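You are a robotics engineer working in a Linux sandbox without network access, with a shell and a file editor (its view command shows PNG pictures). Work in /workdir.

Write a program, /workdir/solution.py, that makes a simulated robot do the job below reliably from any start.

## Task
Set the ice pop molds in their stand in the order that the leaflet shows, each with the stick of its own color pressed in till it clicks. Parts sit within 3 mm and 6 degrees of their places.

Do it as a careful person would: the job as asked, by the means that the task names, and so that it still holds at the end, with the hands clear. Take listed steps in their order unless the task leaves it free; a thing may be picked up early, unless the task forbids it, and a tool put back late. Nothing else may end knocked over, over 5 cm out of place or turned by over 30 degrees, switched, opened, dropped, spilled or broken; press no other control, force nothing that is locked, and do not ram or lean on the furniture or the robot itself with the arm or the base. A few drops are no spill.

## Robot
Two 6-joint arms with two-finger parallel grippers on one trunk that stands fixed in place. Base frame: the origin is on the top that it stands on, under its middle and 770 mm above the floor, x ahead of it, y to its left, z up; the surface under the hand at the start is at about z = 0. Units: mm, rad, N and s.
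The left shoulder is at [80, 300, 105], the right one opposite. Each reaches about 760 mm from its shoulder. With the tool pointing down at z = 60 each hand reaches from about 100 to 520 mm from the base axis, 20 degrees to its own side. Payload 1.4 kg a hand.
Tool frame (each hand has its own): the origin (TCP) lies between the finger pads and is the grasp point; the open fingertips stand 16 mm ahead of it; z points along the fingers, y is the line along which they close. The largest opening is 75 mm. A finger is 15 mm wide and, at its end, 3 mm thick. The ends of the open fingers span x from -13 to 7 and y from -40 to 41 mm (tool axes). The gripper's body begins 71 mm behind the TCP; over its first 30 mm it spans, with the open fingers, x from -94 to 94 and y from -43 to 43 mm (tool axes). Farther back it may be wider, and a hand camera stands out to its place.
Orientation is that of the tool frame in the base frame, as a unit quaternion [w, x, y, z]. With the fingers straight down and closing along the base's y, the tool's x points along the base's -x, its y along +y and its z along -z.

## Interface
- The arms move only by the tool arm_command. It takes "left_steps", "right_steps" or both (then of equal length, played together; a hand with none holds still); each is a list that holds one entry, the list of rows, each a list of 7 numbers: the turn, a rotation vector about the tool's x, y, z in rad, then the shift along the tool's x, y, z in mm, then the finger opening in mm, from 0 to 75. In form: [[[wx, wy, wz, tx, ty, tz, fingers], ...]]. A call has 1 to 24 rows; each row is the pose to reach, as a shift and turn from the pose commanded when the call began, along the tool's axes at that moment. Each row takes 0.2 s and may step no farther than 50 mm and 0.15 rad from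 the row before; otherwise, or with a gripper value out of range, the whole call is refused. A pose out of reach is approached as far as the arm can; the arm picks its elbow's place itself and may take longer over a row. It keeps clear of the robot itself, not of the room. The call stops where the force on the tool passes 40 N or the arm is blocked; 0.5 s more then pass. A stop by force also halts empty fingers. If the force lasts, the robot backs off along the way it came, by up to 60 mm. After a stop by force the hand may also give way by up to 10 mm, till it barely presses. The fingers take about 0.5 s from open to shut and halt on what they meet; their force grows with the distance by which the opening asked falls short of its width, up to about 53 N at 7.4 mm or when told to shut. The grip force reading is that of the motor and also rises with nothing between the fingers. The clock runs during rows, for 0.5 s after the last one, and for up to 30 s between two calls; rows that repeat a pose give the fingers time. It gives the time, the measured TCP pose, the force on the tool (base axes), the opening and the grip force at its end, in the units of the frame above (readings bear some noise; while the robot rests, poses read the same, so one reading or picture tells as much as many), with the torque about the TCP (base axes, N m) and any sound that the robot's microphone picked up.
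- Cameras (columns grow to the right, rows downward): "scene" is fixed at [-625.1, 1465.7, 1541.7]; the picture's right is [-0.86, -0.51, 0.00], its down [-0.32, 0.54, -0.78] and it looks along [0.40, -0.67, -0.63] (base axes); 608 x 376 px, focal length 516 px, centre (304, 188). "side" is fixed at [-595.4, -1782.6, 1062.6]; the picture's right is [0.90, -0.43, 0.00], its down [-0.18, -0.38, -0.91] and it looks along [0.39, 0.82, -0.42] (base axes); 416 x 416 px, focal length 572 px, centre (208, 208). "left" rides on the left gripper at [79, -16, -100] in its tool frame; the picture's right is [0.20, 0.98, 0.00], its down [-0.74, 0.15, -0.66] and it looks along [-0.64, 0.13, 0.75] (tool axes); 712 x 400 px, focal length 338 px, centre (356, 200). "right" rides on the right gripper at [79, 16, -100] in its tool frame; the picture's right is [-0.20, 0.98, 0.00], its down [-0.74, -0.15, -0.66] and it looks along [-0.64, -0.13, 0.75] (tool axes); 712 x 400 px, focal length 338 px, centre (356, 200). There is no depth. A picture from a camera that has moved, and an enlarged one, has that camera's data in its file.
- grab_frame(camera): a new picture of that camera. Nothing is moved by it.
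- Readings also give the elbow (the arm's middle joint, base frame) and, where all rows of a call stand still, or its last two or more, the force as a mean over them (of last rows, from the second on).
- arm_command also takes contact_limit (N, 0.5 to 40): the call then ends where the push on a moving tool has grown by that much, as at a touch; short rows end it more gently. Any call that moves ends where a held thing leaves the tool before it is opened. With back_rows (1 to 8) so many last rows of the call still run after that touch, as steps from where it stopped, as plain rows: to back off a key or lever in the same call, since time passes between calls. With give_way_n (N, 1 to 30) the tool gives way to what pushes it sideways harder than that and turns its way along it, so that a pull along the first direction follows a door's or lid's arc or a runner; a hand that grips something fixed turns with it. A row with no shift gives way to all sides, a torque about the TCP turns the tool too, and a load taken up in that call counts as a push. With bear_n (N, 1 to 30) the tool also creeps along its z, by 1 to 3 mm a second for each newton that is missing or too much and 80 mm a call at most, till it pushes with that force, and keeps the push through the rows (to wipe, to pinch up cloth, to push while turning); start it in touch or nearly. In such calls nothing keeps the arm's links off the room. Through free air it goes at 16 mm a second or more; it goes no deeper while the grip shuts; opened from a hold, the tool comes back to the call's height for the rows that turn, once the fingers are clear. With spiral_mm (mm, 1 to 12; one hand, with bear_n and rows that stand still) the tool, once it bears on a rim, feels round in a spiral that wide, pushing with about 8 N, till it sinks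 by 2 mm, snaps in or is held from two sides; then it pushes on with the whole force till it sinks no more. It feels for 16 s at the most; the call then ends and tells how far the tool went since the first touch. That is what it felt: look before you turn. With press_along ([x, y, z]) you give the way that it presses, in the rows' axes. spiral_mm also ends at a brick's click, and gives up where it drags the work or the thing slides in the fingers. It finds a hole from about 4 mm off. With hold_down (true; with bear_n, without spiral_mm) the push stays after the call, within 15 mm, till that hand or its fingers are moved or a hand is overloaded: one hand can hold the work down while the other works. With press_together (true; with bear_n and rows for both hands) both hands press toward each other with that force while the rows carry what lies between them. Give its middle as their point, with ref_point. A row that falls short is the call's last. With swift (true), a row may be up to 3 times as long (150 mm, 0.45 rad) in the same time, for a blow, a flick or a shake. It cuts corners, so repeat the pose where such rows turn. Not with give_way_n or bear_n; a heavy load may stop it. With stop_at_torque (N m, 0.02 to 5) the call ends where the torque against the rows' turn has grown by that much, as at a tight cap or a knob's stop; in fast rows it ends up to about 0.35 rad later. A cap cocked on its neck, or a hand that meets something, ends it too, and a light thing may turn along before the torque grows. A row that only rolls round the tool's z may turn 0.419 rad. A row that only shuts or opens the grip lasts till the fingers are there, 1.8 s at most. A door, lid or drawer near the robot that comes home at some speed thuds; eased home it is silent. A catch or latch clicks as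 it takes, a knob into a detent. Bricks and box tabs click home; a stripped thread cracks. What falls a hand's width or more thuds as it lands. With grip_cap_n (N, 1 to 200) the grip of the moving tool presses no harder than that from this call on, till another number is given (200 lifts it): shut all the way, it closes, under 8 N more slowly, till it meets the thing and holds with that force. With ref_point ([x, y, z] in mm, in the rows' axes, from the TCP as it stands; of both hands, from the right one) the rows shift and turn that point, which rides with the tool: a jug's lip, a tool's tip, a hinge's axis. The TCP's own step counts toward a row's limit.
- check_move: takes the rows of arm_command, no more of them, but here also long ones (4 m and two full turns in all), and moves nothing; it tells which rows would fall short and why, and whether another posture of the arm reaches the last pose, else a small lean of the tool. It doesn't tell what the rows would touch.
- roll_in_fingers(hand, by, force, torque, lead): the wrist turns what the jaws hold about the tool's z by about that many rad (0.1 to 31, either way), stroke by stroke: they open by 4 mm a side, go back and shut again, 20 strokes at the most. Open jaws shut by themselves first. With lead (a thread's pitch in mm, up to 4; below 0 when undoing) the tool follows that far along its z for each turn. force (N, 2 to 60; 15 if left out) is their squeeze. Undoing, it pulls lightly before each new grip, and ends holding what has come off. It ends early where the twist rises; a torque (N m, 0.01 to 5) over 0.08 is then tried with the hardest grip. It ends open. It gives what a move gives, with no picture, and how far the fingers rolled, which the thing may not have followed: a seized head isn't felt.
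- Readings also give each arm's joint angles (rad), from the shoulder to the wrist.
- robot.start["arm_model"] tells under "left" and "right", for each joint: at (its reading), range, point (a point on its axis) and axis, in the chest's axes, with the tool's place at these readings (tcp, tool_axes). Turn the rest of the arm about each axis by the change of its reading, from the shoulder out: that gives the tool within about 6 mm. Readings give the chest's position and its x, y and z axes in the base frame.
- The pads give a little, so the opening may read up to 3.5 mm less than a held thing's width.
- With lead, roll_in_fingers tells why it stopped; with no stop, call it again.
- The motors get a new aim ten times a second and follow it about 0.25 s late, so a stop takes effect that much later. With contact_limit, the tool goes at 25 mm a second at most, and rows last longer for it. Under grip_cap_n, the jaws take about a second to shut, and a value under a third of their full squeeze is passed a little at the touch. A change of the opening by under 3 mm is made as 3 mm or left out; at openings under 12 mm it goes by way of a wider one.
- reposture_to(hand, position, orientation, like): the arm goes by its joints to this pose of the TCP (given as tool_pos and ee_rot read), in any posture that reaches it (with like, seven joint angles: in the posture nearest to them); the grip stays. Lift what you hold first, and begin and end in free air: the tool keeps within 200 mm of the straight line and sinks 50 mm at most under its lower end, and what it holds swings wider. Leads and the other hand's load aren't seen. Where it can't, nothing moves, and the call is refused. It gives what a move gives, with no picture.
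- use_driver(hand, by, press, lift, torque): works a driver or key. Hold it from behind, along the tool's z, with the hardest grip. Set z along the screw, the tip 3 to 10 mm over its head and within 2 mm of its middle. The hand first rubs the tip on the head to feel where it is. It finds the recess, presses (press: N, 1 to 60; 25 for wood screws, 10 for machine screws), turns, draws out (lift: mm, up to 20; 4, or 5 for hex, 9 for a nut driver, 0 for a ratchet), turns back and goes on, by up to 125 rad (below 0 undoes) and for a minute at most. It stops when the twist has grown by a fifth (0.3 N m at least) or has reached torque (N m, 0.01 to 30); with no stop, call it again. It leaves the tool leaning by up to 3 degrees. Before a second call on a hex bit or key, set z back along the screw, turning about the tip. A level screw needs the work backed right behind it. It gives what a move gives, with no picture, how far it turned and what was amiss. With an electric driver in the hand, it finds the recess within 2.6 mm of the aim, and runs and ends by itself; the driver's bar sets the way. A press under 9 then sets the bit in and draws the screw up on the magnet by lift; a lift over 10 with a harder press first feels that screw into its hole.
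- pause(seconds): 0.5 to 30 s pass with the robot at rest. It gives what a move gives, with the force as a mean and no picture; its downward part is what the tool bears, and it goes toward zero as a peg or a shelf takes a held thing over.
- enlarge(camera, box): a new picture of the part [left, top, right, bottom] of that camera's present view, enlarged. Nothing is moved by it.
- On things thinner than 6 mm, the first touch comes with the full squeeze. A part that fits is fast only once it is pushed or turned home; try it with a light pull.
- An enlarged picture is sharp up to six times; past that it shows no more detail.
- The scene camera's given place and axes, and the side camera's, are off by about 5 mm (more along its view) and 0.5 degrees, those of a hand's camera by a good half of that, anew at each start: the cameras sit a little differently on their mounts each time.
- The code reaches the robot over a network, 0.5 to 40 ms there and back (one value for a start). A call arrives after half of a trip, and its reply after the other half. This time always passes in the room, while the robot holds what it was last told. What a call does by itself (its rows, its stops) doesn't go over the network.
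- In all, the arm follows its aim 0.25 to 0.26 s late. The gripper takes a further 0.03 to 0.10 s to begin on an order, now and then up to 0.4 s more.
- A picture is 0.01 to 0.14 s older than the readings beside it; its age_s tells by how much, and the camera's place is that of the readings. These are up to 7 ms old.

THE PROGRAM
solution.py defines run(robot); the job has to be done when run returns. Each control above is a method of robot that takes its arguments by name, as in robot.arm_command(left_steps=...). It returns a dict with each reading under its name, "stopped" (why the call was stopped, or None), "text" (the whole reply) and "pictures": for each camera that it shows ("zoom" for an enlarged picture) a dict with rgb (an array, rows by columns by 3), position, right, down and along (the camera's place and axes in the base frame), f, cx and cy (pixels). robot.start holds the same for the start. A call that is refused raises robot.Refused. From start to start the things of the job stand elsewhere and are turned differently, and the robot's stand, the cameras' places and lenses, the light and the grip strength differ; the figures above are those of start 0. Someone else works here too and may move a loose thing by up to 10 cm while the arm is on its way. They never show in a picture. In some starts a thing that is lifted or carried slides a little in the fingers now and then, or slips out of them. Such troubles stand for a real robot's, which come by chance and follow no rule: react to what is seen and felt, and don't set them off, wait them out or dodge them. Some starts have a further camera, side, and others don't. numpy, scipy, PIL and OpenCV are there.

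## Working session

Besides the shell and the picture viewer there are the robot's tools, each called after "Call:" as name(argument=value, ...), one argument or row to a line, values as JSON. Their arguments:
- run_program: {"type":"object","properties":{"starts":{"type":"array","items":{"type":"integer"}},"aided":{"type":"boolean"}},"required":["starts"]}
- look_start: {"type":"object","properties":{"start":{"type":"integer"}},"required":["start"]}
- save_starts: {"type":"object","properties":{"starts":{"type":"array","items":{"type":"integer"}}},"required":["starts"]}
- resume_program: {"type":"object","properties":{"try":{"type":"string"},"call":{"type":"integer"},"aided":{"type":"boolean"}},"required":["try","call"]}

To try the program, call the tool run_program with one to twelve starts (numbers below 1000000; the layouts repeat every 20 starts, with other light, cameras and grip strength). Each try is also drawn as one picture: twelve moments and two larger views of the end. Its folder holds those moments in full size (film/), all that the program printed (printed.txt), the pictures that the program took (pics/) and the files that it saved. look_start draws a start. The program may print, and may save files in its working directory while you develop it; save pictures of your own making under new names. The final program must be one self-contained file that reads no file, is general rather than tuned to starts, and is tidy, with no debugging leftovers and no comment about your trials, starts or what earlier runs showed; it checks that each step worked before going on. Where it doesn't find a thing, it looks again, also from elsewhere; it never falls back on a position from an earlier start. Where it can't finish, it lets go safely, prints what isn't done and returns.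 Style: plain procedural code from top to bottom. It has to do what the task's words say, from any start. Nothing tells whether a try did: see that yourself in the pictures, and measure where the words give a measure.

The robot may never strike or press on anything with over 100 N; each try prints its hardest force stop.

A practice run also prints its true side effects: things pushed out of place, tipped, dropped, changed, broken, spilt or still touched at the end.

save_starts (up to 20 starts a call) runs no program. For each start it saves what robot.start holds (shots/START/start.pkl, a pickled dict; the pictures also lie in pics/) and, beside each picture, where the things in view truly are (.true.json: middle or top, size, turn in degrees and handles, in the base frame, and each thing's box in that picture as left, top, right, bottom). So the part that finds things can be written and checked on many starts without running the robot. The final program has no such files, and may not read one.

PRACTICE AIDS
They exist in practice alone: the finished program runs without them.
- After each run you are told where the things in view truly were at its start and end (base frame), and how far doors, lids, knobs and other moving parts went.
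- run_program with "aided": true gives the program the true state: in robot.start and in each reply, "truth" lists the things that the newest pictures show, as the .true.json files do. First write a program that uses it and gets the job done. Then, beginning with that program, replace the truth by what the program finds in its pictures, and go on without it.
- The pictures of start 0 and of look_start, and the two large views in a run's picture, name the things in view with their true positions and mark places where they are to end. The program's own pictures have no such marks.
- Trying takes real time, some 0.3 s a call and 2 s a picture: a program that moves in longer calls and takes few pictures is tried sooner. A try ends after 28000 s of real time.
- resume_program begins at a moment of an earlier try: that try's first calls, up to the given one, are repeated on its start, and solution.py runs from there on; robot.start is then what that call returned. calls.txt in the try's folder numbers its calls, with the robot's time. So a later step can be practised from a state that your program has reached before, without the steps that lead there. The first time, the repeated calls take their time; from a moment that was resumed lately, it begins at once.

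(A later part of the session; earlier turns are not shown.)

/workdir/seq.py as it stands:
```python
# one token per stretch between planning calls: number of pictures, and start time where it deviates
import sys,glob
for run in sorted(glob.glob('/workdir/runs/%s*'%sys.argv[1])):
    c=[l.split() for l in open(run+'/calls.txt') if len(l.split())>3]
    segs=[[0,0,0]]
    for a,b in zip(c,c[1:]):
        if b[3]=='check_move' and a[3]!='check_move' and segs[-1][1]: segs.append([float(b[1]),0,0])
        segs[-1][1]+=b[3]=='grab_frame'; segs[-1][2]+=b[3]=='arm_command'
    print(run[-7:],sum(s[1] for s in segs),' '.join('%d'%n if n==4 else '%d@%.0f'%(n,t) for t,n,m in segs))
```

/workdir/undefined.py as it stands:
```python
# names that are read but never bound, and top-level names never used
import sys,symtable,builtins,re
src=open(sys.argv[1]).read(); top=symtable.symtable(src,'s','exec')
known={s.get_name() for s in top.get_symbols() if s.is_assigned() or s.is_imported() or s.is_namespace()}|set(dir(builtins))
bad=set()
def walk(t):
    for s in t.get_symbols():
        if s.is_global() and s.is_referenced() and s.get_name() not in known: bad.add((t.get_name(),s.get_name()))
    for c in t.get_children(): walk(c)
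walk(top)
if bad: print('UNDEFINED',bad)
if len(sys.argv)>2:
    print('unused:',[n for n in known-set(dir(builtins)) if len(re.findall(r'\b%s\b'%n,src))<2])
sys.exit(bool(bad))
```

Call:
run_program(
  starts=[88,89,90,91,92,93,94,95,96,97,98,99],
)

```text
start 88: the program ran to its end; ended at 572 s after 465 calls; force stops 0; side effects: none; picture: runs/048_start88/film.png
truly, at the start (base frame, mm): red ice pop mold middle [315.0, 230.0, 53.0], turned -90.0 degrees; orange ice pop mold middle [237.0, 380.0, 53.0], turned -90.0 degrees; yellow ice pop mold middle [393.0, 305.0, 53.0], turned -90.0 degrees; green ice pop mold middle [237.0, 230.0, 53.0], turned -90.0 degrees; teal ice pop mold middle [315.0, 380.0, 53.0], turned -90.0 degrees; blue ice pop mold middle [393.0, 230.0, 53.0], turned -90.0 degrees; purple ice pop mold middle [237.0, 305.0, 53.0], turned -90.0 degrees; pink ice pop mold middle [393.0, 380.0, 53.0], turned -90.0 degrees; red ice pop stick middle [237.0, -360.0, 66.0], turned -90.0 degrees; orange ice pop stick middle [392.0, -285.0, 66.0], turned -90.0 degrees; yellow ice pop stick middle [316.0, -210.0, 66.0], turned -90.0 degrees; green ice pop stick middle [392.0, -360.0, 66.0], turned -90.0 degrees; teal ice pop stick middle [236.0, -210.0, 66.0], turned -90.0 degrees; blue ice pop stick middle [316.0, -360.0, 66.0], turned -90.0 degrees; purple ice pop stick middle [392.0, -210.0, 66.0], turned -90.0 degrees; pink ice pop stick middle [237.0, -285.0, 66.0], turned -90.0 degrees
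truly, at the end (base frame, mm): red ice pop mold middle [356.0, 109.0, 61.0], turned -89.0 degrees; orange ice pop mold middle [354.0, 44.0, 61.0], turned -90.0 degrees; yellow ice pop mold middle [355.0, -24.0, 61.0], turned -90.0 degrees; green ice pop mold middle [354.0, -90.0, 61.0], turned -90.0 degrees; teal ice pop mold middle [295.0, 109.0, 61.0], turned -91.0 degrees; blue ice pop mold middle [295.0, 42.0, 61.0], turned -90.0 degrees; purple ice pop mold middle [295.0, -22.0, 61.0], turned -89.0 degrees; pink ice pop mold middle [294.0, -89.0, 61.0], turned -90.0 degrees; red ice pop stick middle [356.0, 109.0, 96.0], turned -89.0 degrees; orange ice pop stick middle [354.0, 44.0, 96.0], turned -89.0 degrees; yellow ice pop stick middle [355.0, -24.0, 97.0], turned -89.0 degrees; green ice pop stick middle [354.0, -90.0, 96.0], turned -89.0 degrees; teal ice pop stick middle [295.0, 109.0, 96.0], turned -91.0 degrees; blue ice pop stick middle [295.0, 42.0, 97.0], turned -90.0 degrees; purple ice pop stick middle [295.0, -23.0, 96.0], turned -89.0 degrees; pink ice pop stick middle [295.0, -89.0, 97.0], turned -90.0 degrees
All molds stand in the leaflet's order, and every stick has clicked.

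start 89: the program ran to its end; ended at 596 s after 492 calls; force stops 0; side effects: none; picture: runs/048_start89/film.png
truly, at the start (base frame, mm): red ice pop mold middle [315.0, 230.0, 53.0], turned -90.0 degrees; orange ice pop mold middle [237.0, 380.0, 53.0], turned -90.0 degrees; yellow ice pop mold middle [393.0, 305.0, 53.0], turned -90.0 degrees; green ice pop mold middle [237.0, 230.0, 53.0], turned -90.0 degrees; teal ice pop mold middle [315.0, 380.0, 53.0], turned -90.0 degrees; blue ice pop mold middle [393.0, 230.0, 53.0], turned -90.0 degrees; purple ice pop mold middle [237.0, 305.0, 53.0], turned -90.0 degrees; pink ice pop mold middle [393.0, 380.0, 53.0], turned -90.0 degrees; red ice pop stick middle [237.0, -360.0, 66.0], turned -90.0 degrees; orange ice pop stick middle [393.0, -285.0, 66.0], turned -90.0 degrees; yellow ice pop stick middle [316.0, -210.0, 66.0], turned -90.0 degrees; green ice pop stick middle [392.0, -360.0, 66.0], turned -90.0 degrees; teal ice pop stick middle [236.0, -210.0, 66.0], turned -90.0 degrees; blue ice pop stick middle [316.0, -360.0, 66.0], turned -90.0 degrees; purple ice pop stick middle [392.0, -210.0, 66.0], turned -90.0 degrees; pink ice pop stick middle [237.0, -285.0, 66.0], turned -90.0 degrees
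truly, at the end (base frame, mm): red ice pop mold middle [356.0, 108.0, 61.0], turned -90.0 degrees; orange ice pop mold middle [355.0, 42.0, 61.0], turned -90.0 degrees; yellow ice pop mold middle [355.0, -24.0, 61.0], turned -90.0 degrees; green ice pop mold middle [356.0, -89.0, 61.0], turned -90.0 degrees; teal ice pop mold middle [296.0, 108.0, 61.0], turned -90.0 degrees; blue ice pop mold middle [295.0, 42.0, 61.0], turned -90.0 degrees; purple ice pop mold middle [295.0, -24.0, 61.0], turned -90.0 degrees; pink ice pop mold middle [296.0, -90.0, 61.0], turned -90.0 degrees; red ice pop stick middle [356.0, 108.0, 96.0], turned -89.0 degrees; orange ice pop stick middle [355.0, 42.0, 96.0], turned -90.0 degrees; yellow ice pop stick middle [355.0, -24.0, 96.0], turned -89.0 degrees; green ice pop stick middle [356.0, -89.0, 96.0], turned -90.0 degrees; teal ice pop stick middle [296.0, 108.0, 96.0], turned -90.0 degrees; blue ice pop stick middle [295.0, 43.0, 97.0], turned -91.0 degrees; purple ice pop stick middle [295.0, -24.0, 96.0], turned -89.0 degrees; pink ice pop stick middle [296.0, -90.0, 96.0], turned -90.0 degrees
All molds stand in the leaflet's order, and every stick has clicked.

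start 90: the program ran to its end; ended at 499 s after 427 calls; force stops 0; side effects: none; picture: runs/048_start90/film.png
truly, at the start (base frame, mm): red ice pop mold middle [315.0, 230.0, 53.0], turned -90.0 degrees; orange ice pop mold middle [237.0, 380.0, 53.0], turned -90.0 degrees; yellow ice pop mold middle [393.0, 305.0, 53.0], turned -90.0 degrees; green ice pop mold middle [237.0, 230.0, 53.0], turned -90.0 degrees; teal ice pop mold middle [315.0, 380.0, 53.0], turned -90.0 degrees; blue ice pop mold middle [393.0, 230.0, 53.0], turned -90.0 degrees; purple ice pop mold middle [237.0, 305.0, 53.0], turned -90.0 degrees; pink ice pop mold middle [393.0, 380.0, 53.0], turned -90.0 degrees; red ice pop stick middle [237.0, -360.0, 66.0], turned -90.0 degrees; orange ice pop stick middle [392.0, -285.0, 66.0], turned -90.0 degrees; yellow ice pop stick middle [316.0, -210.0, 66.0], turned -90.0 degrees; green ice pop stick middle [392.0, -360.0, 66.0], turned -90.0 degrees; teal ice pop stick middle [236.0, -210.0, 66.0], turned -90.0 degrees; blue ice pop stick middle [316.0, -360.0, 66.0], turned -90.0 degrees; purple ice pop stick middle [392.0, -210.0, 66.0], turned -90.0 degrees; pink ice pop stick middle [237.0, -285.0, 66.0], turned -90.0 degrees
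truly, at the end (base frame, mm): red ice pop mold middle [355.0, 109.0, 61.0], turned -90.0 degrees; orange ice pop mold middle [355.0, 43.0, 61.0], turned -90.0 degrees; yellow ice pop mold middle [355.0, -22.0, 61.0], turned -90.0 degrees; green ice pop mold middle [355.0, -89.0, 61.0], turned -90.0 degrees; teal ice pop mold middle [294.0, 109.0, 61.0], turned -90.0 degrees; blue ice pop mold middle [294.0, 43.0, 61.0], turned -90.0 degrees; purple ice pop mold middle [294.0, -24.0, 61.0], turned -90.0 degrees; pink ice pop mold middle [295.0, -89.0, 61.0], turned -92.0 degrees; red ice pop stick middle [355.0, 110.0, 96.0], turned -90.0 degrees; orange ice pop stick middle [355.0, 43.0, 97.0], turned -90.0 degrees; yellow ice pop stick middle [355.0, -23.0, 96.0], turned -91.0 degrees; green ice pop stick middle [355.0, -89.0, 97.0], turned -90.0 degrees; teal ice pop stick middle [294.0, 109.0, 96.0], turned -90.0 degrees; blue ice pop stick middle [294.0, 42.0, 97.0], turned -90.0 degrees; purple ice pop stick middle [294.0, -24.0, 97.0], turned -90.0 degrees; pink ice pop stick middle [294.0, -90.0, 97.0], turned -91.0 degrees
All molds stand in the leaflet's order, and every stick has clicked.

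start 91: the program ran to its end; ended at 564 s after 475 calls; force stops 0; side effects: none; picture: runs/048_start91/film.png
truly, at the start (base frame, mm): red ice pop mold middle [315.0, 230.0, 53.0], turned -90.0 degrees; orange ice pop mold middle [237.0, 380.0, 53.0], turned -90.0 degrees; yellow ice pop mold middle [393.0, 305.0, 53.0], turned -90.0 degrees; green ice pop mold middle [237.0, 230.0, 53.0], turned -90.0 degrees; teal ice pop mold middle [315.0, 380.0, 53.0], turned -90.0 degrees; blue ice pop mold middle [393.0, 230.0, 53.0], turned -90.0 degrees; purple ice pop mold middle [237.0, 305.0, 53.0], turned -90.0 degrees; pink ice pop mold middle [393.0, 380.0, 53.0], turned -90.0 degrees; red ice pop stick middle [237.0, -360.0, 66.0], turned -90.0 degrees; orange ice pop stick middle [392.0, -285.0, 66.0], turned -90.0 degrees; yellow ice pop stick middle [316.0, -210.0, 66.0], turned -90.0 degrees; green ice pop stick middle [392.0, -360.0, 66.0], turned -90.0 degrees; teal ice pop stick middle [236.0, -210.0, 66.0], turned -90.0 degrees; blue ice pop stick middle [316.0, -360.0, 66.0], turned -90.0 degrees; purple ice pop stick middle [392.0, -210.0, 66.0], turned -90.0 degrees; pink ice pop stick middle [237.0, -285.0, 66.0], turned -90.0 degrees
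truly, at the end (base frame, mm): red ice pop mold middle [354.0, 108.0, 61.0], turned -90.0 degrees; orange ice pop mold middle [355.0, 43.0, 61.0], turned -90.0 degrees; yellow ice pop mold middle [354.0, -24.0, 61.0], turned -90.0 degrees; green ice pop mold middle [355.0, -89.0, 61.0], turned -90.0 degrees; teal ice pop mold middle [296.0, 108.0, 61.0], turned -91.0 degrees; blue ice pop mold middle [294.0, 43.0, 61.0], turned -90.0 degrees; purple ice pop mold middle [295.0, -23.0, 61.0], turned -91.0 degrees; pink ice pop mold middle [296.0, -90.0, 61.0], turned -91.0 degrees; red ice pop stick middle [354.0, 109.0, 97.0], turned -91.0 degrees; orange ice pop stick middle [355.0, 44.0, 97.0], turned -90.0 degrees; yellow ice pop stick middle [354.0, -24.0, 96.0], turned -90.0 degrees; green ice pop stick middle [355.0, -89.0, 97.0], turned -90.0 degrees; teal ice pop stick middle [296.0, 108.0, 97.0], turned -90.0 degrees; blue ice pop stick middle [294.0, 43.0, 97.0], turned -91.0 degrees; purple ice pop stick middle [295.0, -24.0, 97.0], turned -89.0 degrees; pink ice pop stick middle [295.0, -90.0, 97.0], turned -90.0 degrees
All molds stand in the leaflet's order, and every stick has clicked.

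start 92: the program ran to its end; ended at 577 s after 492 calls; force stops 0; side effects: none; picture: runs/048_start92/film.png
truly, at the start (base frame, mm): red ice pop mold middle [315.0, 230.0, 53.0], turned -90.0 degrees; orange ice pop mold middle [237.0, 380.0, 53.0], turned -90.0 degrees; yellow ice pop mold middle [393.0, 305.0, 53.0], turned -90.0 degrees; green ice pop mold middle [237.0, 230.0, 53.0], turned -90.0 degrees; teal ice pop mold middle [315.0, 380.0, 53.0], turned -90.0 degrees; blue ice pop mold middle [393.0, 230.0, 53.0], turned -90.0 degrees; purple ice pop mold middle [237.0, 305.0, 53.0], turned -90.0 degrees; pink ice pop mold middle [393.0, 380.0, 53.0], turned -90.0 degrees; red ice pop stick middle [237.0, -360.0, 66.0], turned -90.0 degrees; orange ice pop stick middle [393.0, -285.0, 66.0], turned -91.0 degrees; yellow ice pop stick middle [316.0, -210.0, 66.0], turned -90.0 degrees; green ice pop stick middle [392.0, -360.0, 66.0], turned -90.0 degrees; teal ice pop stick middle [236.0, -210.0, 66.0], turned -90.0 degrees; blue ice pop stick middle [316.0, -360.0, 66.0], turned -90.0 degrees; purple ice pop stick middle [392.0, -210.0, 66.0], turned -90.0 degrees; pink ice pop stick middle [237.0, -285.0, 66.0], turned -90.0 degrees
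truly, at the end (base frame, mm): red ice pop mold middle [355.0, 110.0, 61.0], turned -90.0 degrees; orange ice pop mold middle [355.0, 43.0, 61.0], turned -90.0 degrees; yellow ice pop mold middle [355.0, -23.0, 61.0], turned -89.0 degrees; green ice pop mold middle [355.0, -88.0, 61.0], turned -90.0 degrees; teal ice pop mold middle [295.0, 110.0, 61.0], turned -90.0 degrees; blue ice pop mold middle [295.0, 42.0, 61.0], turned -90.0 degrees; purple ice pop mold middle [295.0, -23.0, 61.0], turned -90.0 degrees; pink ice pop mold middle [296.0, -89.0, 61.0], turned -89.0 degrees; red ice pop stick middle [355.0, 110.0, 96.0], turned -89.0 degrees; orange ice pop stick middle [355.0, 43.0, 97.0], turned -90.0 degrees; yellow ice pop stick middle [355.0, -23.0, 96.0], turned -89.0 degrees; green ice pop stick middle [355.0, -89.0, 96.0], turned -90.0 degrees; teal ice pop stick middle [295.0, 109.0, 97.0], turned -91.0 degrees; blue ice pop stick middle [295.0, 43.0, 96.0], turned -92.0 degrees; purple ice pop stick middle [295.0, -23.0, 96.0], turned -91.0 degrees; pink ice pop stick middle [296.0, -89.0, 96.0], turned -90.0 degrees
All molds stand in the leaflet's order, and every stick has clicked.

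start 93: the program ran to its end; ended at 500 s after 438 calls; force stops 0; side effects: none; picture: runs/048_start93/film.png
truly, at the start (base frame, mm): red ice pop mold middle [315.0, 230.0, 53.0], turned -90.0 degrees; orange ice pop mold middle [237.0, 380.0, 53.0], turned -90.0 degrees; yellow ice pop mold middle [393.0, 305.0, 53.0], turned -90.0 degrees; green ice pop mold middle [237.0, 230.0, 53.0], turned -90.0 degrees; teal ice pop mold middle [315.0, 380.0, 53.0], turned -90.0 degrees; blue ice pop mold middle [393.0, 230.0, 53.0], turned -90.0 degrees; purple ice pop mold middle [237.0, 305.0, 53.0], turned -90.0 degrees; pink ice pop mold middle [393.0, 380.0, 53.0], turned -90.0 degrees; red ice pop stick middle [237.0, -360.0, 66.0], turned -90.0 degrees; orange ice pop stick middle [392.0, -284.0, 66.0], turned -90.0 degrees; yellow ice pop stick middle [316.0, -210.0, 66.0], turned -90.0 degrees; green ice pop stick middle [392.0, -360.0, 66.0], turned -90.0 degrees; teal ice pop stick middle [236.0, -210.0, 66.0], turned -90.0 degrees; blue ice pop stick middle [316.0, -360.0, 66.0], turned -90.0 degrees; purple ice pop stick middle [392.0, -210.0, 66.0], turned -90.0 degrees; pink ice pop stick middle [237.0, -285.0, 66.0], turned -90.0 degrees
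truly, at the end (base frame, mm): red ice pop mold middle [354.0, 110.0, 61.0], turned -90.0 degrees; orange ice pop mold middle [354.0, 42.0, 61.0], turned -90.0 degrees; yellow ice pop mold middle [355.0, -24.0, 61.0], turned -90.0 degrees; green ice pop mold middle [354.0, -89.0, 61.0], turned -90.0 degrees; teal ice pop mold middle [295.0, 109.0, 61.0], turned -90.0 degrees; blue ice pop mold middle [295.0, 42.0, 61.0], turned -91.0 degrees; purple ice pop mold middle [294.0, -24.0, 61.0], turned -91.0 degrees; pink ice pop mold middle [295.0, -89.0, 61.0], turned -90.0 degrees; red ice pop stick middle [354.0, 109.0, 96.0], turned -89.0 degrees; orange ice pop stick middle [354.0, 42.0, 97.0], turned -89.0 degrees; yellow ice pop stick middle [355.0, -24.0, 97.0], turned -90.0 degrees; green ice pop stick middle [354.0, -88.0, 96.0], turned -89.0 degrees; teal ice pop stick middle [295.0, 108.0, 97.0], turned -90.0 degrees; blue ice pop stick middle [295.0, 42.0, 97.0], turned -92.0 degrees; purple ice pop stick middle [294.0, -24.0, 96.0], turned -90.0 degrees; pink ice pop stick middle [295.0, -89.0, 97.0], turned -90.0 degrees
All molds stand in the leaflet's order, and every stick has clicked.

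start 94: the program ran to its end; ended at 556 s after 463 calls; force stops 0; side effects: none; picture: runs/048_start94/film.png
truly, at the start (base frame, mm): red ice pop mold middle [315.0, 230.0, 53.0], turned -90.0 degrees; orange ice pop mold middle [237.0, 380.0, 53.0], turned -90.0 degrees; yellow ice pop mold middle [393.0, 305.0, 53.0], turned -90.0 degrees; green ice pop mold middle [237.0, 230.0, 53.0], turned -90.0 degrees; teal ice pop mold middle [315.0, 380.0, 53.0], turned -90.0 degrees; blue ice pop mold middle [393.0, 230.0, 53.0], turned -90.0 degrees; purple ice pop mold middle [237.0, 305.0, 53.0], turned -90.0 degrees; pink ice pop mold middle [393.0, 380.0, 53.0], turned -90.0 degrees; red ice pop stick middle [237.0, -360.0, 66.0], turned -90.0 degrees; orange ice pop stick middle [393.0, -285.0, 66.0], turned -91.0 degrees; yellow ice pop stick middle [316.0, -210.0, 66.0], turned -90.0 degrees; green ice pop stick middle [392.0, -360.0, 66.0], turned -90.0 degrees; teal ice pop stick middle [236.0, -210.0, 66.0], turned -90.0 degrees; blue ice pop stick middle [316.0, -360.0, 66.0], turned -90.0 degrees; purple ice pop stick middle [392.0, -210.0, 66.0], turned -90.0 degrees; pink ice pop stick middle [237.0, -285.0, 66.0], turned -90.0 degrees
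truly, at the end (base frame, mm): red ice pop mold middle [355.0, 108.0, 61.0], turned -91.0 degrees; orange ice pop mold middle [356.0, 42.0, 61.0], turned -90.0 degrees; yellow ice pop mold middle [356.0, -24.0, 61.0], turned -90.0 degrees; green ice pop mold middle [355.0, -90.0, 61.0], turned -90.0 degrees; teal ice pop mold middle [295.0, 108.0, 61.0], turned -90.0 degrees; blue ice pop mold middle [295.0, 43.0, 61.0], turned -91.0 degrees; purple ice pop mold middle [296.0, -24.0, 61.0], turned -90.0 degrees; pink ice pop mold middle [296.0, -90.0, 61.0], turned -91.0 degrees; red ice pop stick middle [355.0, 108.0, 97.0], turned -90.0 degrees; orange ice pop stick middle [356.0, 43.0, 97.0], turned -90.0 degrees; yellow ice pop stick middle [356.0, -23.0, 96.0], turned -89.0 degrees; green ice pop stick middle [355.0, -89.0, 96.0], turned -90.0 degrees; teal ice pop stick middle [295.0, 109.0, 96.0], turned -90.0 degrees; blue ice pop stick middle [295.0, 43.0, 97.0], turned -91.0 degrees; purple ice pop stick middle [296.0, -24.0, 96.0], turned -89.0 degrees; pink ice pop stick middle [295.0, -90.0, 96.0], turned -90.0 degrees
All molds stand in the leaflet's order, and every stick has clicked.

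start 95: the program ran to its end; ended at 753 s after 638 calls; force stops 0; side effects: none; picture: runs/048_start95/film.png
truly, at the start (base frame, mm): red ice pop mold middle [315.0, 230.0, 53.0], turned -90.0 degrees; orange ice pop mold middle [237.0, 380.0, 53.0], turned -90.0 degrees; yellow ice pop mold middle [393.0, 305.0, 53.0], turned -90.0 degrees; green ice pop mold middle [237.0, 230.0, 53.0], turned -90.0 degrees; teal ice pop mold middle [315.0, 380.0, 53.0], turned -90.0 degrees; blue ice pop mold middle [393.0, 230.0, 53.0], turned -90.0 degrees; purple ice pop mold middle [237.0, 305.0, 53.0], turned -90.0 degrees; pink ice pop mold middle [393.0, 380.0, 53.0], turned -90.0 degrees; red ice pop stick middle [237.0, -360.0, 66.0], turned -90.0 degrees; orange ice pop stick middle [394.0, -285.0, 66.0], turned -90.0 degrees; yellow ice pop stick middle [316.0, -210.0, 66.0], turned -90.0 degrees; green ice pop stick middle [392.0, -360.0, 66.0], turned -90.0 degrees; teal ice pop stick middle [236.0, -210.0, 66.0], turned -90.0 degrees; blue ice pop stick middle [316.0, -360.0, 66.0], turned -90.0 degrees; purple ice pop stick middle [392.0, -210.0, 66.0], turned -90.0 degrees; pink ice pop stick middle [237.0, -285.0, 66.0], turned -90.0 degrees
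truly, at the end (base frame, mm): red ice pop mold middle [355.0, 110.0, 61.0], turned -89.0 degrees; orange ice pop mold middle [355.0, 43.0, 61.0], turned -90.0 degrees; yellow ice pop mold middle [356.0, -23.0, 61.0], turned -91.0 degrees; green ice pop mold middle [355.0, -89.0, 61.0], turned -90.0 degrees; teal ice pop mold middle [295.0, 109.0, 61.0], turned -90.0 degrees; blue ice pop mold middle [295.0, 43.0, 61.0], turned -90.0 degrees; purple ice pop mold middle [295.0, -22.0, 61.0], turned -90.0 degrees; pink ice pop mold middle [295.0, -89.0, 61.0], turned -89.0 degrees; red ice pop stick middle [355.0, 110.0, 96.0], turned -90.0 degrees; orange ice pop stick middle [355.0, 43.0, 96.0], turned -92.0 degrees; yellow ice pop stick middle [356.0, -22.0, 96.0], turned -88.0 degrees; green ice pop stick middle [355.0, -89.0, 96.0], turned -90.0 degrees; teal ice pop stick middle [295.0, 108.0, 96.0], turned -91.0 degrees; blue ice pop stick middle [295.0, 42.0, 96.0], turned -90.0 degrees; purple ice pop stick middle [295.0, -22.0, 96.0], turned -89.0 degrees; pink ice pop stick middle [295.0, -89.0, 96.0], turned -90.0 degrees
All molds stand in the leaflet's order, and every stick has clicked.

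start 96: the program ran to its end; ended at 1720 s after 1472 calls; force stops 14, the hardest at 45 N; side effects: none; picture: runs/048_start96/film.png
truly, at the start (base frame, mm): red ice pop mold middle [315.0, 230.0, 53.0], turned -90.0 degrees; orange ice pop mold middle [237.0, 380.0, 53.0], turned -90.0 degrees; yellow ice pop mold middle [393.0, 305.0, 53.0], turned -90.0 degrees; green ice pop mold middle [237.0, 230.0, 53.0], turned -90.0 degrees; teal ice pop mold middle [315.0, 380.0, 53.0], turned -90.0 degrees; blue ice pop mold middle [393.0, 230.0, 53.0], turned -90.0 degrees; purple ice pop mold middle [237.0, 305.0, 53.0], turned -90.0 degrees; pink ice pop mold middle [393.0, 380.0, 53.0], turned -90.0 degrees; red ice pop stick middle [237.0, -360.0, 66.0], turned -90.0 degrees; orange ice pop stick middle [392.0, -285.0, 66.0], turned -90.0 degrees; yellow ice pop stick middle [316.0, -210.0, 66.0], turned -90.0 degrees; green ice pop stick middle [392.0, -360.0, 66.0], turned -90.0 degrees; teal ice pop stick middle [236.0, -210.0, 66.0], turned -90.0 degrees; blue ice pop stick middle [316.0, -360.0, 66.0], turned -90.0 degrees; purple ice pop stick middle [392.0, -210.0, 66.0], turned -90.0 degrees; pink ice pop stick middle [237.0, -285.0, 66.0], turned -90.0 degrees
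truly, at the end (base frame, mm): red ice pop mold middle [356.0, 110.0, 61.0], turned -87.0 degrees; orange ice pop mold middle [358.0, 44.0, 61.0], turned -88.0 degrees; yellow ice pop mold middle [361.0, -21.0, 61.0], turned -88.0 degrees; green ice pop mold middle [364.0, -88.0, 61.0], turned -88.0 degrees; teal ice pop mold middle [296.0, 107.0, 61.0], turned -88.0 degrees; blue ice pop mold middle [298.0, 42.0, 61.0], turned -88.0 degrees; purple ice pop mold middle [302.0, -24.0, 61.0], turned -88.0 degrees; pink ice pop mold middle [304.0, -90.0, 61.0], turned -88.0 degrees; red ice pop stick middle [356.0, 110.0, 96.0], turned -88.0 degrees; orange ice pop stick middle [358.0, 44.0, 96.0], turned -87.0 degrees; yellow ice pop stick middle [361.0, -21.0, 96.0], turned -87.0 degrees; green ice pop stick middle [364.0, -88.0, 97.0], turned -87.0 degrees; teal ice pop stick middle [296.0, 107.0, 97.0], turned -88.0 degrees; blue ice pop stick middle [298.0, 42.0, 96.0], turned -88.0 degrees; purple ice pop stick middle [302.0, -24.0, 96.0], turned -89.0 degrees; pink ice pop stick middle [236.0, -285.0, 66.0], turned -90.0 degrees
Not done: the pink mold: no grip suits it.
Not done: the purple stick: it does not click.
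Not done: the pink stick.

start 97: the program ran to its end; ended at 595 s after 488 calls; force stops 0; side effects: none; picture: runs/048_start97/film.png
truly, at the start (base frame, mm): red ice pop mold middle [315.0, 230.0, 53.0], turned -90.0 degrees; orange ice pop mold middle [237.0, 380.0, 53.0], turned -90.0 degrees; yellow ice pop mold middle [393.0, 305.0, 53.0], turned -90.0 degrees; green ice pop mold middle [237.0, 230.0, 53.0], turned -90.0 degrees; teal ice pop mold middle [315.0, 380.0, 53.0], turned -90.0 degrees; blue ice pop mold middle [393.0, 230.0, 53.0], turned -90.0 degrees; purple ice pop mold middle [237.0, 305.0, 53.0], turned -90.0 degrees; pink ice pop mold middle [393.0, 380.0, 53.0], turned -90.0 degrees; red ice pop stick middle [237.0, -360.0, 66.0], turned -90.0 degrees; orange ice pop stick middle [392.0, -285.0, 66.0], turned -90.0 degrees; yellow ice pop stick middle [316.0, -210.0, 66.0], turned -90.0 degrees; green ice pop stick middle [392.0, -360.0, 66.0], turned -90.0 degrees; teal ice pop stick middle [236.0, -210.0, 66.0], turned -90.0 degrees; blue ice pop stick middle [316.0, -360.0, 66.0], turned -90.0 degrees; purple ice pop stick middle [392.0, -210.0, 66.0], turned -90.0 degrees; pink ice pop stick middle [237.0, -285.0, 66.0], turned -90.0 degrees
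truly, at the end (base frame, mm): red ice pop mold middle [355.0, 109.0, 61.0], turned -89.0 degrees; orange ice pop mold middle [355.0, 42.0, 61.0], turned -90.0 degrees; yellow ice pop mold middle [354.0, -23.0, 61.0], turned -90.0 degrees; green ice pop mold middle [355.0, -88.0, 61.0], turned -90.0 degrees; teal ice pop mold middle [295.0, 110.0, 61.0], turned -90.0 degrees; blue ice pop mold middle [295.0, 44.0, 61.0], turned -90.0 degrees; purple ice pop mold middle [295.0, -23.0, 61.0], turned -91.0 degrees; pink ice pop mold middle [295.0, -90.0, 61.0], turned -89.0 degrees; red ice pop stick middle [355.0, 109.0, 97.0], turned -90.0 degrees; orange ice pop stick middle [355.0, 43.0, 96.0], turned -91.0 degrees; yellow ice pop stick middle [354.0, -24.0, 97.0], turned -90.0 degrees; green ice pop stick middle [355.0, -89.0, 96.0], turned -89.0 degrees; teal ice pop stick middle [295.0, 109.0, 96.0], turned -90.0 degrees; blue ice pop stick middle [295.0, 44.0, 97.0], turned -91.0 degrees; purple ice pop stick middle [295.0, -24.0, 97.0], turned -91.0 degrees; pink ice pop stick middle [295.0, -89.0, 96.0], turned -89.0 degrees
All molds stand in the leaflet's order, and every stick has clicked.

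start 98: the program ran to its end; ended at 568 s after 466 calls; force stops 1, the hardest at 40 N; side effects: none; picture: runs/048_start98/film.png
truly, at the start (base frame, mm): red ice pop mold middle [315.0, 230.0, 53.0], turned -90.0 degrees; orange ice pop mold middle [237.0, 380.0, 53.0], turned -90.0 degrees; yellow ice pop mold middle [393.0, 305.0, 53.0], turned -90.0 degrees; green ice pop mold middle [237.0, 230.0, 53.0], turned -90.0 degrees; teal ice pop mold middle [315.0, 380.0, 53.0], turned -90.0 degrees; blue ice pop mold middle [393.0, 230.0, 53.0], turned -90.0 degrees; purple ice pop mold middle [237.0, 305.0, 53.0], turned -90.0 degrees; pink ice pop mold middle [393.0, 380.0, 53.0], turned -90.0 degrees; red ice pop stick middle [237.0, -360.0, 66.0], turned -90.0 degrees; orange ice pop stick middle [393.0, -285.0, 66.0], turned -90.0 degrees; yellow ice pop stick middle [316.0, -210.0, 66.0], turned -90.0 degrees; green ice pop stick middle [392.0, -360.0, 66.0], turned -90.0 degrees; teal ice pop stick middle [236.0, -210.0, 66.0], turned -90.0 degrees; blue ice pop stick middle [316.0, -360.0, 66.0], turned -90.0 degrees; purple ice pop stick middle [392.0, -210.0, 66.0], turned -90.0 degrees; pink ice pop stick middle [237.0, -285.0, 66.0], turned -90.0 degrees
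truly, at the end (base frame, mm): red ice pop mold middle [355.0, 109.0, 61.0], turned -90.0 degrees; orange ice pop mold middle [355.0, 43.0, 61.0], turned -90.0 degrees; yellow ice pop mold middle [355.0, -23.0, 61.0], turned -90.0 degrees; green ice pop mold middle [355.0, -89.0, 61.0], turned -89.0 degrees; teal ice pop mold middle [295.0, 108.0, 61.0], turned -90.0 degrees; blue ice pop mold middle [295.0, 44.0, 61.0], turned -90.0 degrees; purple ice pop mold middle [295.0, -24.0, 61.0], turned -90.0 degrees; pink ice pop mold middle [296.0, -88.0, 61.0], turned -89.0 degrees; red ice pop stick middle [355.0, 110.0, 96.0], turned -90.0 degrees; orange ice pop stick middle [355.0, 43.0, 96.0], turned -90.0 degrees; yellow ice pop stick middle [355.0, -22.0, 96.0], turned -91.0 degrees; green ice pop stick middle [355.0, -89.0, 96.0], turned -89.0 degrees; teal ice pop stick middle [295.0, 109.0, 96.0], turned -90.0 degrees; blue ice pop stick middle [295.0, 44.0, 96.0], turned -90.0 degrees; purple ice pop stick middle [295.0, -24.0, 96.0], turned -90.0 degrees; pink ice pop stick middle [296.0, -88.0, 96.0], turned -90.0 degrees
All molds stand in the leaflet's order, and every stick has clicked.

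start 99: the program ran to its end; ended at 576 s after 490 calls; force stops 1, the hardest at 40 N; side effects: none; picture: runs/048_start99/film.png
truly, at the start (base frame, mm): red ice pop mold middle [315.0, 230.0, 53.0], turned -90.0 degrees; orange ice pop mold middle [237.0, 380.0, 53.0], turned -90.0 degrees; yellow ice pop mold middle [393.0, 305.0, 53.0], turned -90.0 degrees; green ice pop mold middle [237.0, 230.0, 53.0], turned -90.0 degrees; teal ice pop mold middle [315.0, 380.0, 53.0], turned -90.0 degrees; blue ice pop mold middle [393.0, 230.0, 53.0], turned -90.0 degrees; purple ice pop mold middle [237.0, 305.0, 53.0], turned -90.0 degrees; pink ice pop mold middle [393.0, 380.0, 53.0], turned -90.0 degrees; red ice pop stick middle [237.0, -360.0, 66.0], turned -90.0 degrees; orange ice pop stick middle [392.0, -285.0, 66.0], turned -90.0 degrees; yellow ice pop stick middle [316.0, -210.0, 66.0], turned -90.0 degrees; green ice pop stick middle [392.0, -360.0, 66.0], turned -90.0 degrees; teal ice pop stick middle [236.0, -210.0, 66.0], turned -90.0 degrees; blue ice pop stick middle [316.0, -360.0, 66.0], turned -90.0 degrees; purple ice pop stick middle [392.0, -210.0, 66.0], turned -90.0 degrees; pink ice pop stick middle [237.0, -285.0, 66.0], turned -90.0 degrees
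truly, at the end (base frame, mm): red ice pop mold middle [355.0, 109.0, 61.0], turned -90.0 degrees; orange ice pop mold middle [355.0, 43.0, 61.0], turned -90.0 degrees; yellow ice pop mold middle [355.0, -23.0, 61.0], turned -91.0 degrees; green ice pop mold middle [355.0, -89.0, 61.0], turned -91.0 degrees; teal ice pop mold middle [295.0, 109.0, 61.0], turned -90.0 degrees; blue ice pop mold middle [295.0, 43.0, 61.0], turned -90.0 degrees; purple ice pop mold middle [296.0, -22.0, 61.0], turned -90.0 degrees; pink ice pop mold middle [296.0, -88.0, 61.0], turned -90.0 degrees; red ice pop stick middle [355.0, 110.0, 97.0], turned -90.0 degrees; orange ice pop stick middle [355.0, 43.0, 97.0], turned -90.0 degrees; yellow ice pop stick middle [355.0, -23.0, 96.0], turned -90.0 degrees; green ice pop stick middle [355.0, -89.0, 96.0], turned -90.0 degrees; teal ice pop stick middle [295.0, 109.0, 96.0], turned -90.0 degrees; blue ice pop stick middle [295.0, 43.0, 96.0], turned -90.0 degrees; purple ice pop stick middle [296.0, -22.0, 96.0], turned -91.0 degrees; pink ice pop stick middle [296.0, -88.0, 96.0], turned -90.0 degrees
All molds stand in the leaflet's order, and every stick has clicked.
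```

```bash
cd /workdir && cmp solution.py final_v2.py && echo same && python3 seq.py 048 && wc -l src/*.py && cat mk.sh mkfinal.sh
```

```text
same
start88 78 12@0 4 4 4 4 4 4 4 4 4 4 4 4 4 4 4 6@526
start89 83 12@0 1@40 1@42 1@45 1@50 1@55 4 4 4 4 4 4 4 4 4 4 4 4 4 4 4 6@543
start90 78 12@0 4 4 4 4 4 4 4 4 4 4 4 4 4 4 4 6@460
start91 78 12@0 4 4 4 4 4 4 4 4 4 4 4 4 4 4 4 6@517
start92 83 12@0 4 4 4 4 4 4 2@169 1@181 1@184 1@188 4 4 4 4 4 4 4 4 4 6@528
start93 78 12@0 4 4 4 4 4 4 4 4 4 4 4 4 4 4 4 6@456
start94 78 12@0 4 4 4 4 4 4 4 4 4 4 4 4 4 4 4 6@500
start95 125 12@0 1@42 1@43 1@45 1@47 1@50 1@52 1@56 1@59 1@65 1@69 1@73 1@78 1@81 1@84 1@86 1@93 1@95 1@101 1@103 1@105 1@107 1@112 1@118 1@122 1@126 1@131 1@133 1@136 1@138 1@143 1@148 1@153 1@156 1@160 1@167 1@170 1@173 1@178 1@181 1@185 1@188 1@195 1@197 4 4 4 4 4 4 4 4 4 4 4 4 4 4 4 1@682 1@688 1@691 1@696 6@700
start96 208 12@0 1@40 1@42 1@44 1@47 1@52 4 4 4 4 4 4 4 4 5@240 1@276 1@281 1@285 5@290 1@329 1@334 1@338 5@343 1@380 1@385 1@389 5@395 1@432 1@437 1@442 5@447 1@483 1@488 1@492 5@498 1@536 1@541 1@545 4 4 5@651 4 4 4 3@815 1@853 1@855 1@860 1@864 1@867 1@872 2@875 1@919 1@921 1@925 1@930 1@933 1@938 2@942 1@986 1@988 1@992 2@997 1@1040 1@1042 1@1047 2@1052 1@1095 1@1097 1@1102 2@1106 1@1149 1@1151 1@1156 2@1160 1@1205 1@1207 1@1211 2@1216 1@1260 1@1262 3@1267 2@1289 1@1323 1@1325 1@1330 2@1334 1@1377 1@1379 1@1384 2@1389 1@1432 1@1433 1@1438 2@1443 1@1486 1@1488 1@1492 2@1497 1@1541 1@1543 1@1547 2@1552 1@1596 1@1598 1@1603 2@1607 1@1651 1@1653 1@1657 2@1662
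start97 78 12@0 4 4 4 4 4 4 4 4 4 4 4 4 4 4 4 6@540
start98 78 12@0 4 4 4 4 4 4 4 4 4 4 4 4 4 4 4 6@514
start99 78 12@0 4 4 4 4 4 4 4 4 4 4 4 4 4 4 4 6@521
  143 src/1_base.py
  135 src/2_arm.py
  295 src/3_see.py
  384 src/4_map.py
  229 src/5_move.py
  201 src/6_survey.py
  572 src/7_handle.py
 1959 total
#!/bin/bash
cd /workdir; ./build.sh; cat core.py devhead.py devtail.py > solution.py; python3 -c "import solution" && python3 undefined.py solution.py
#!/bin/bash
cd /workdir; ./build.sh; grep -v '^ *DBG(' core.py > solution.py; python3 -c "import solution" && python3 undefined.py solution.py x; grep -n "DBG\|tru(\|terr(\|fmt(" solution.py; awk 'length>100' solution.py; wc solution.py
```

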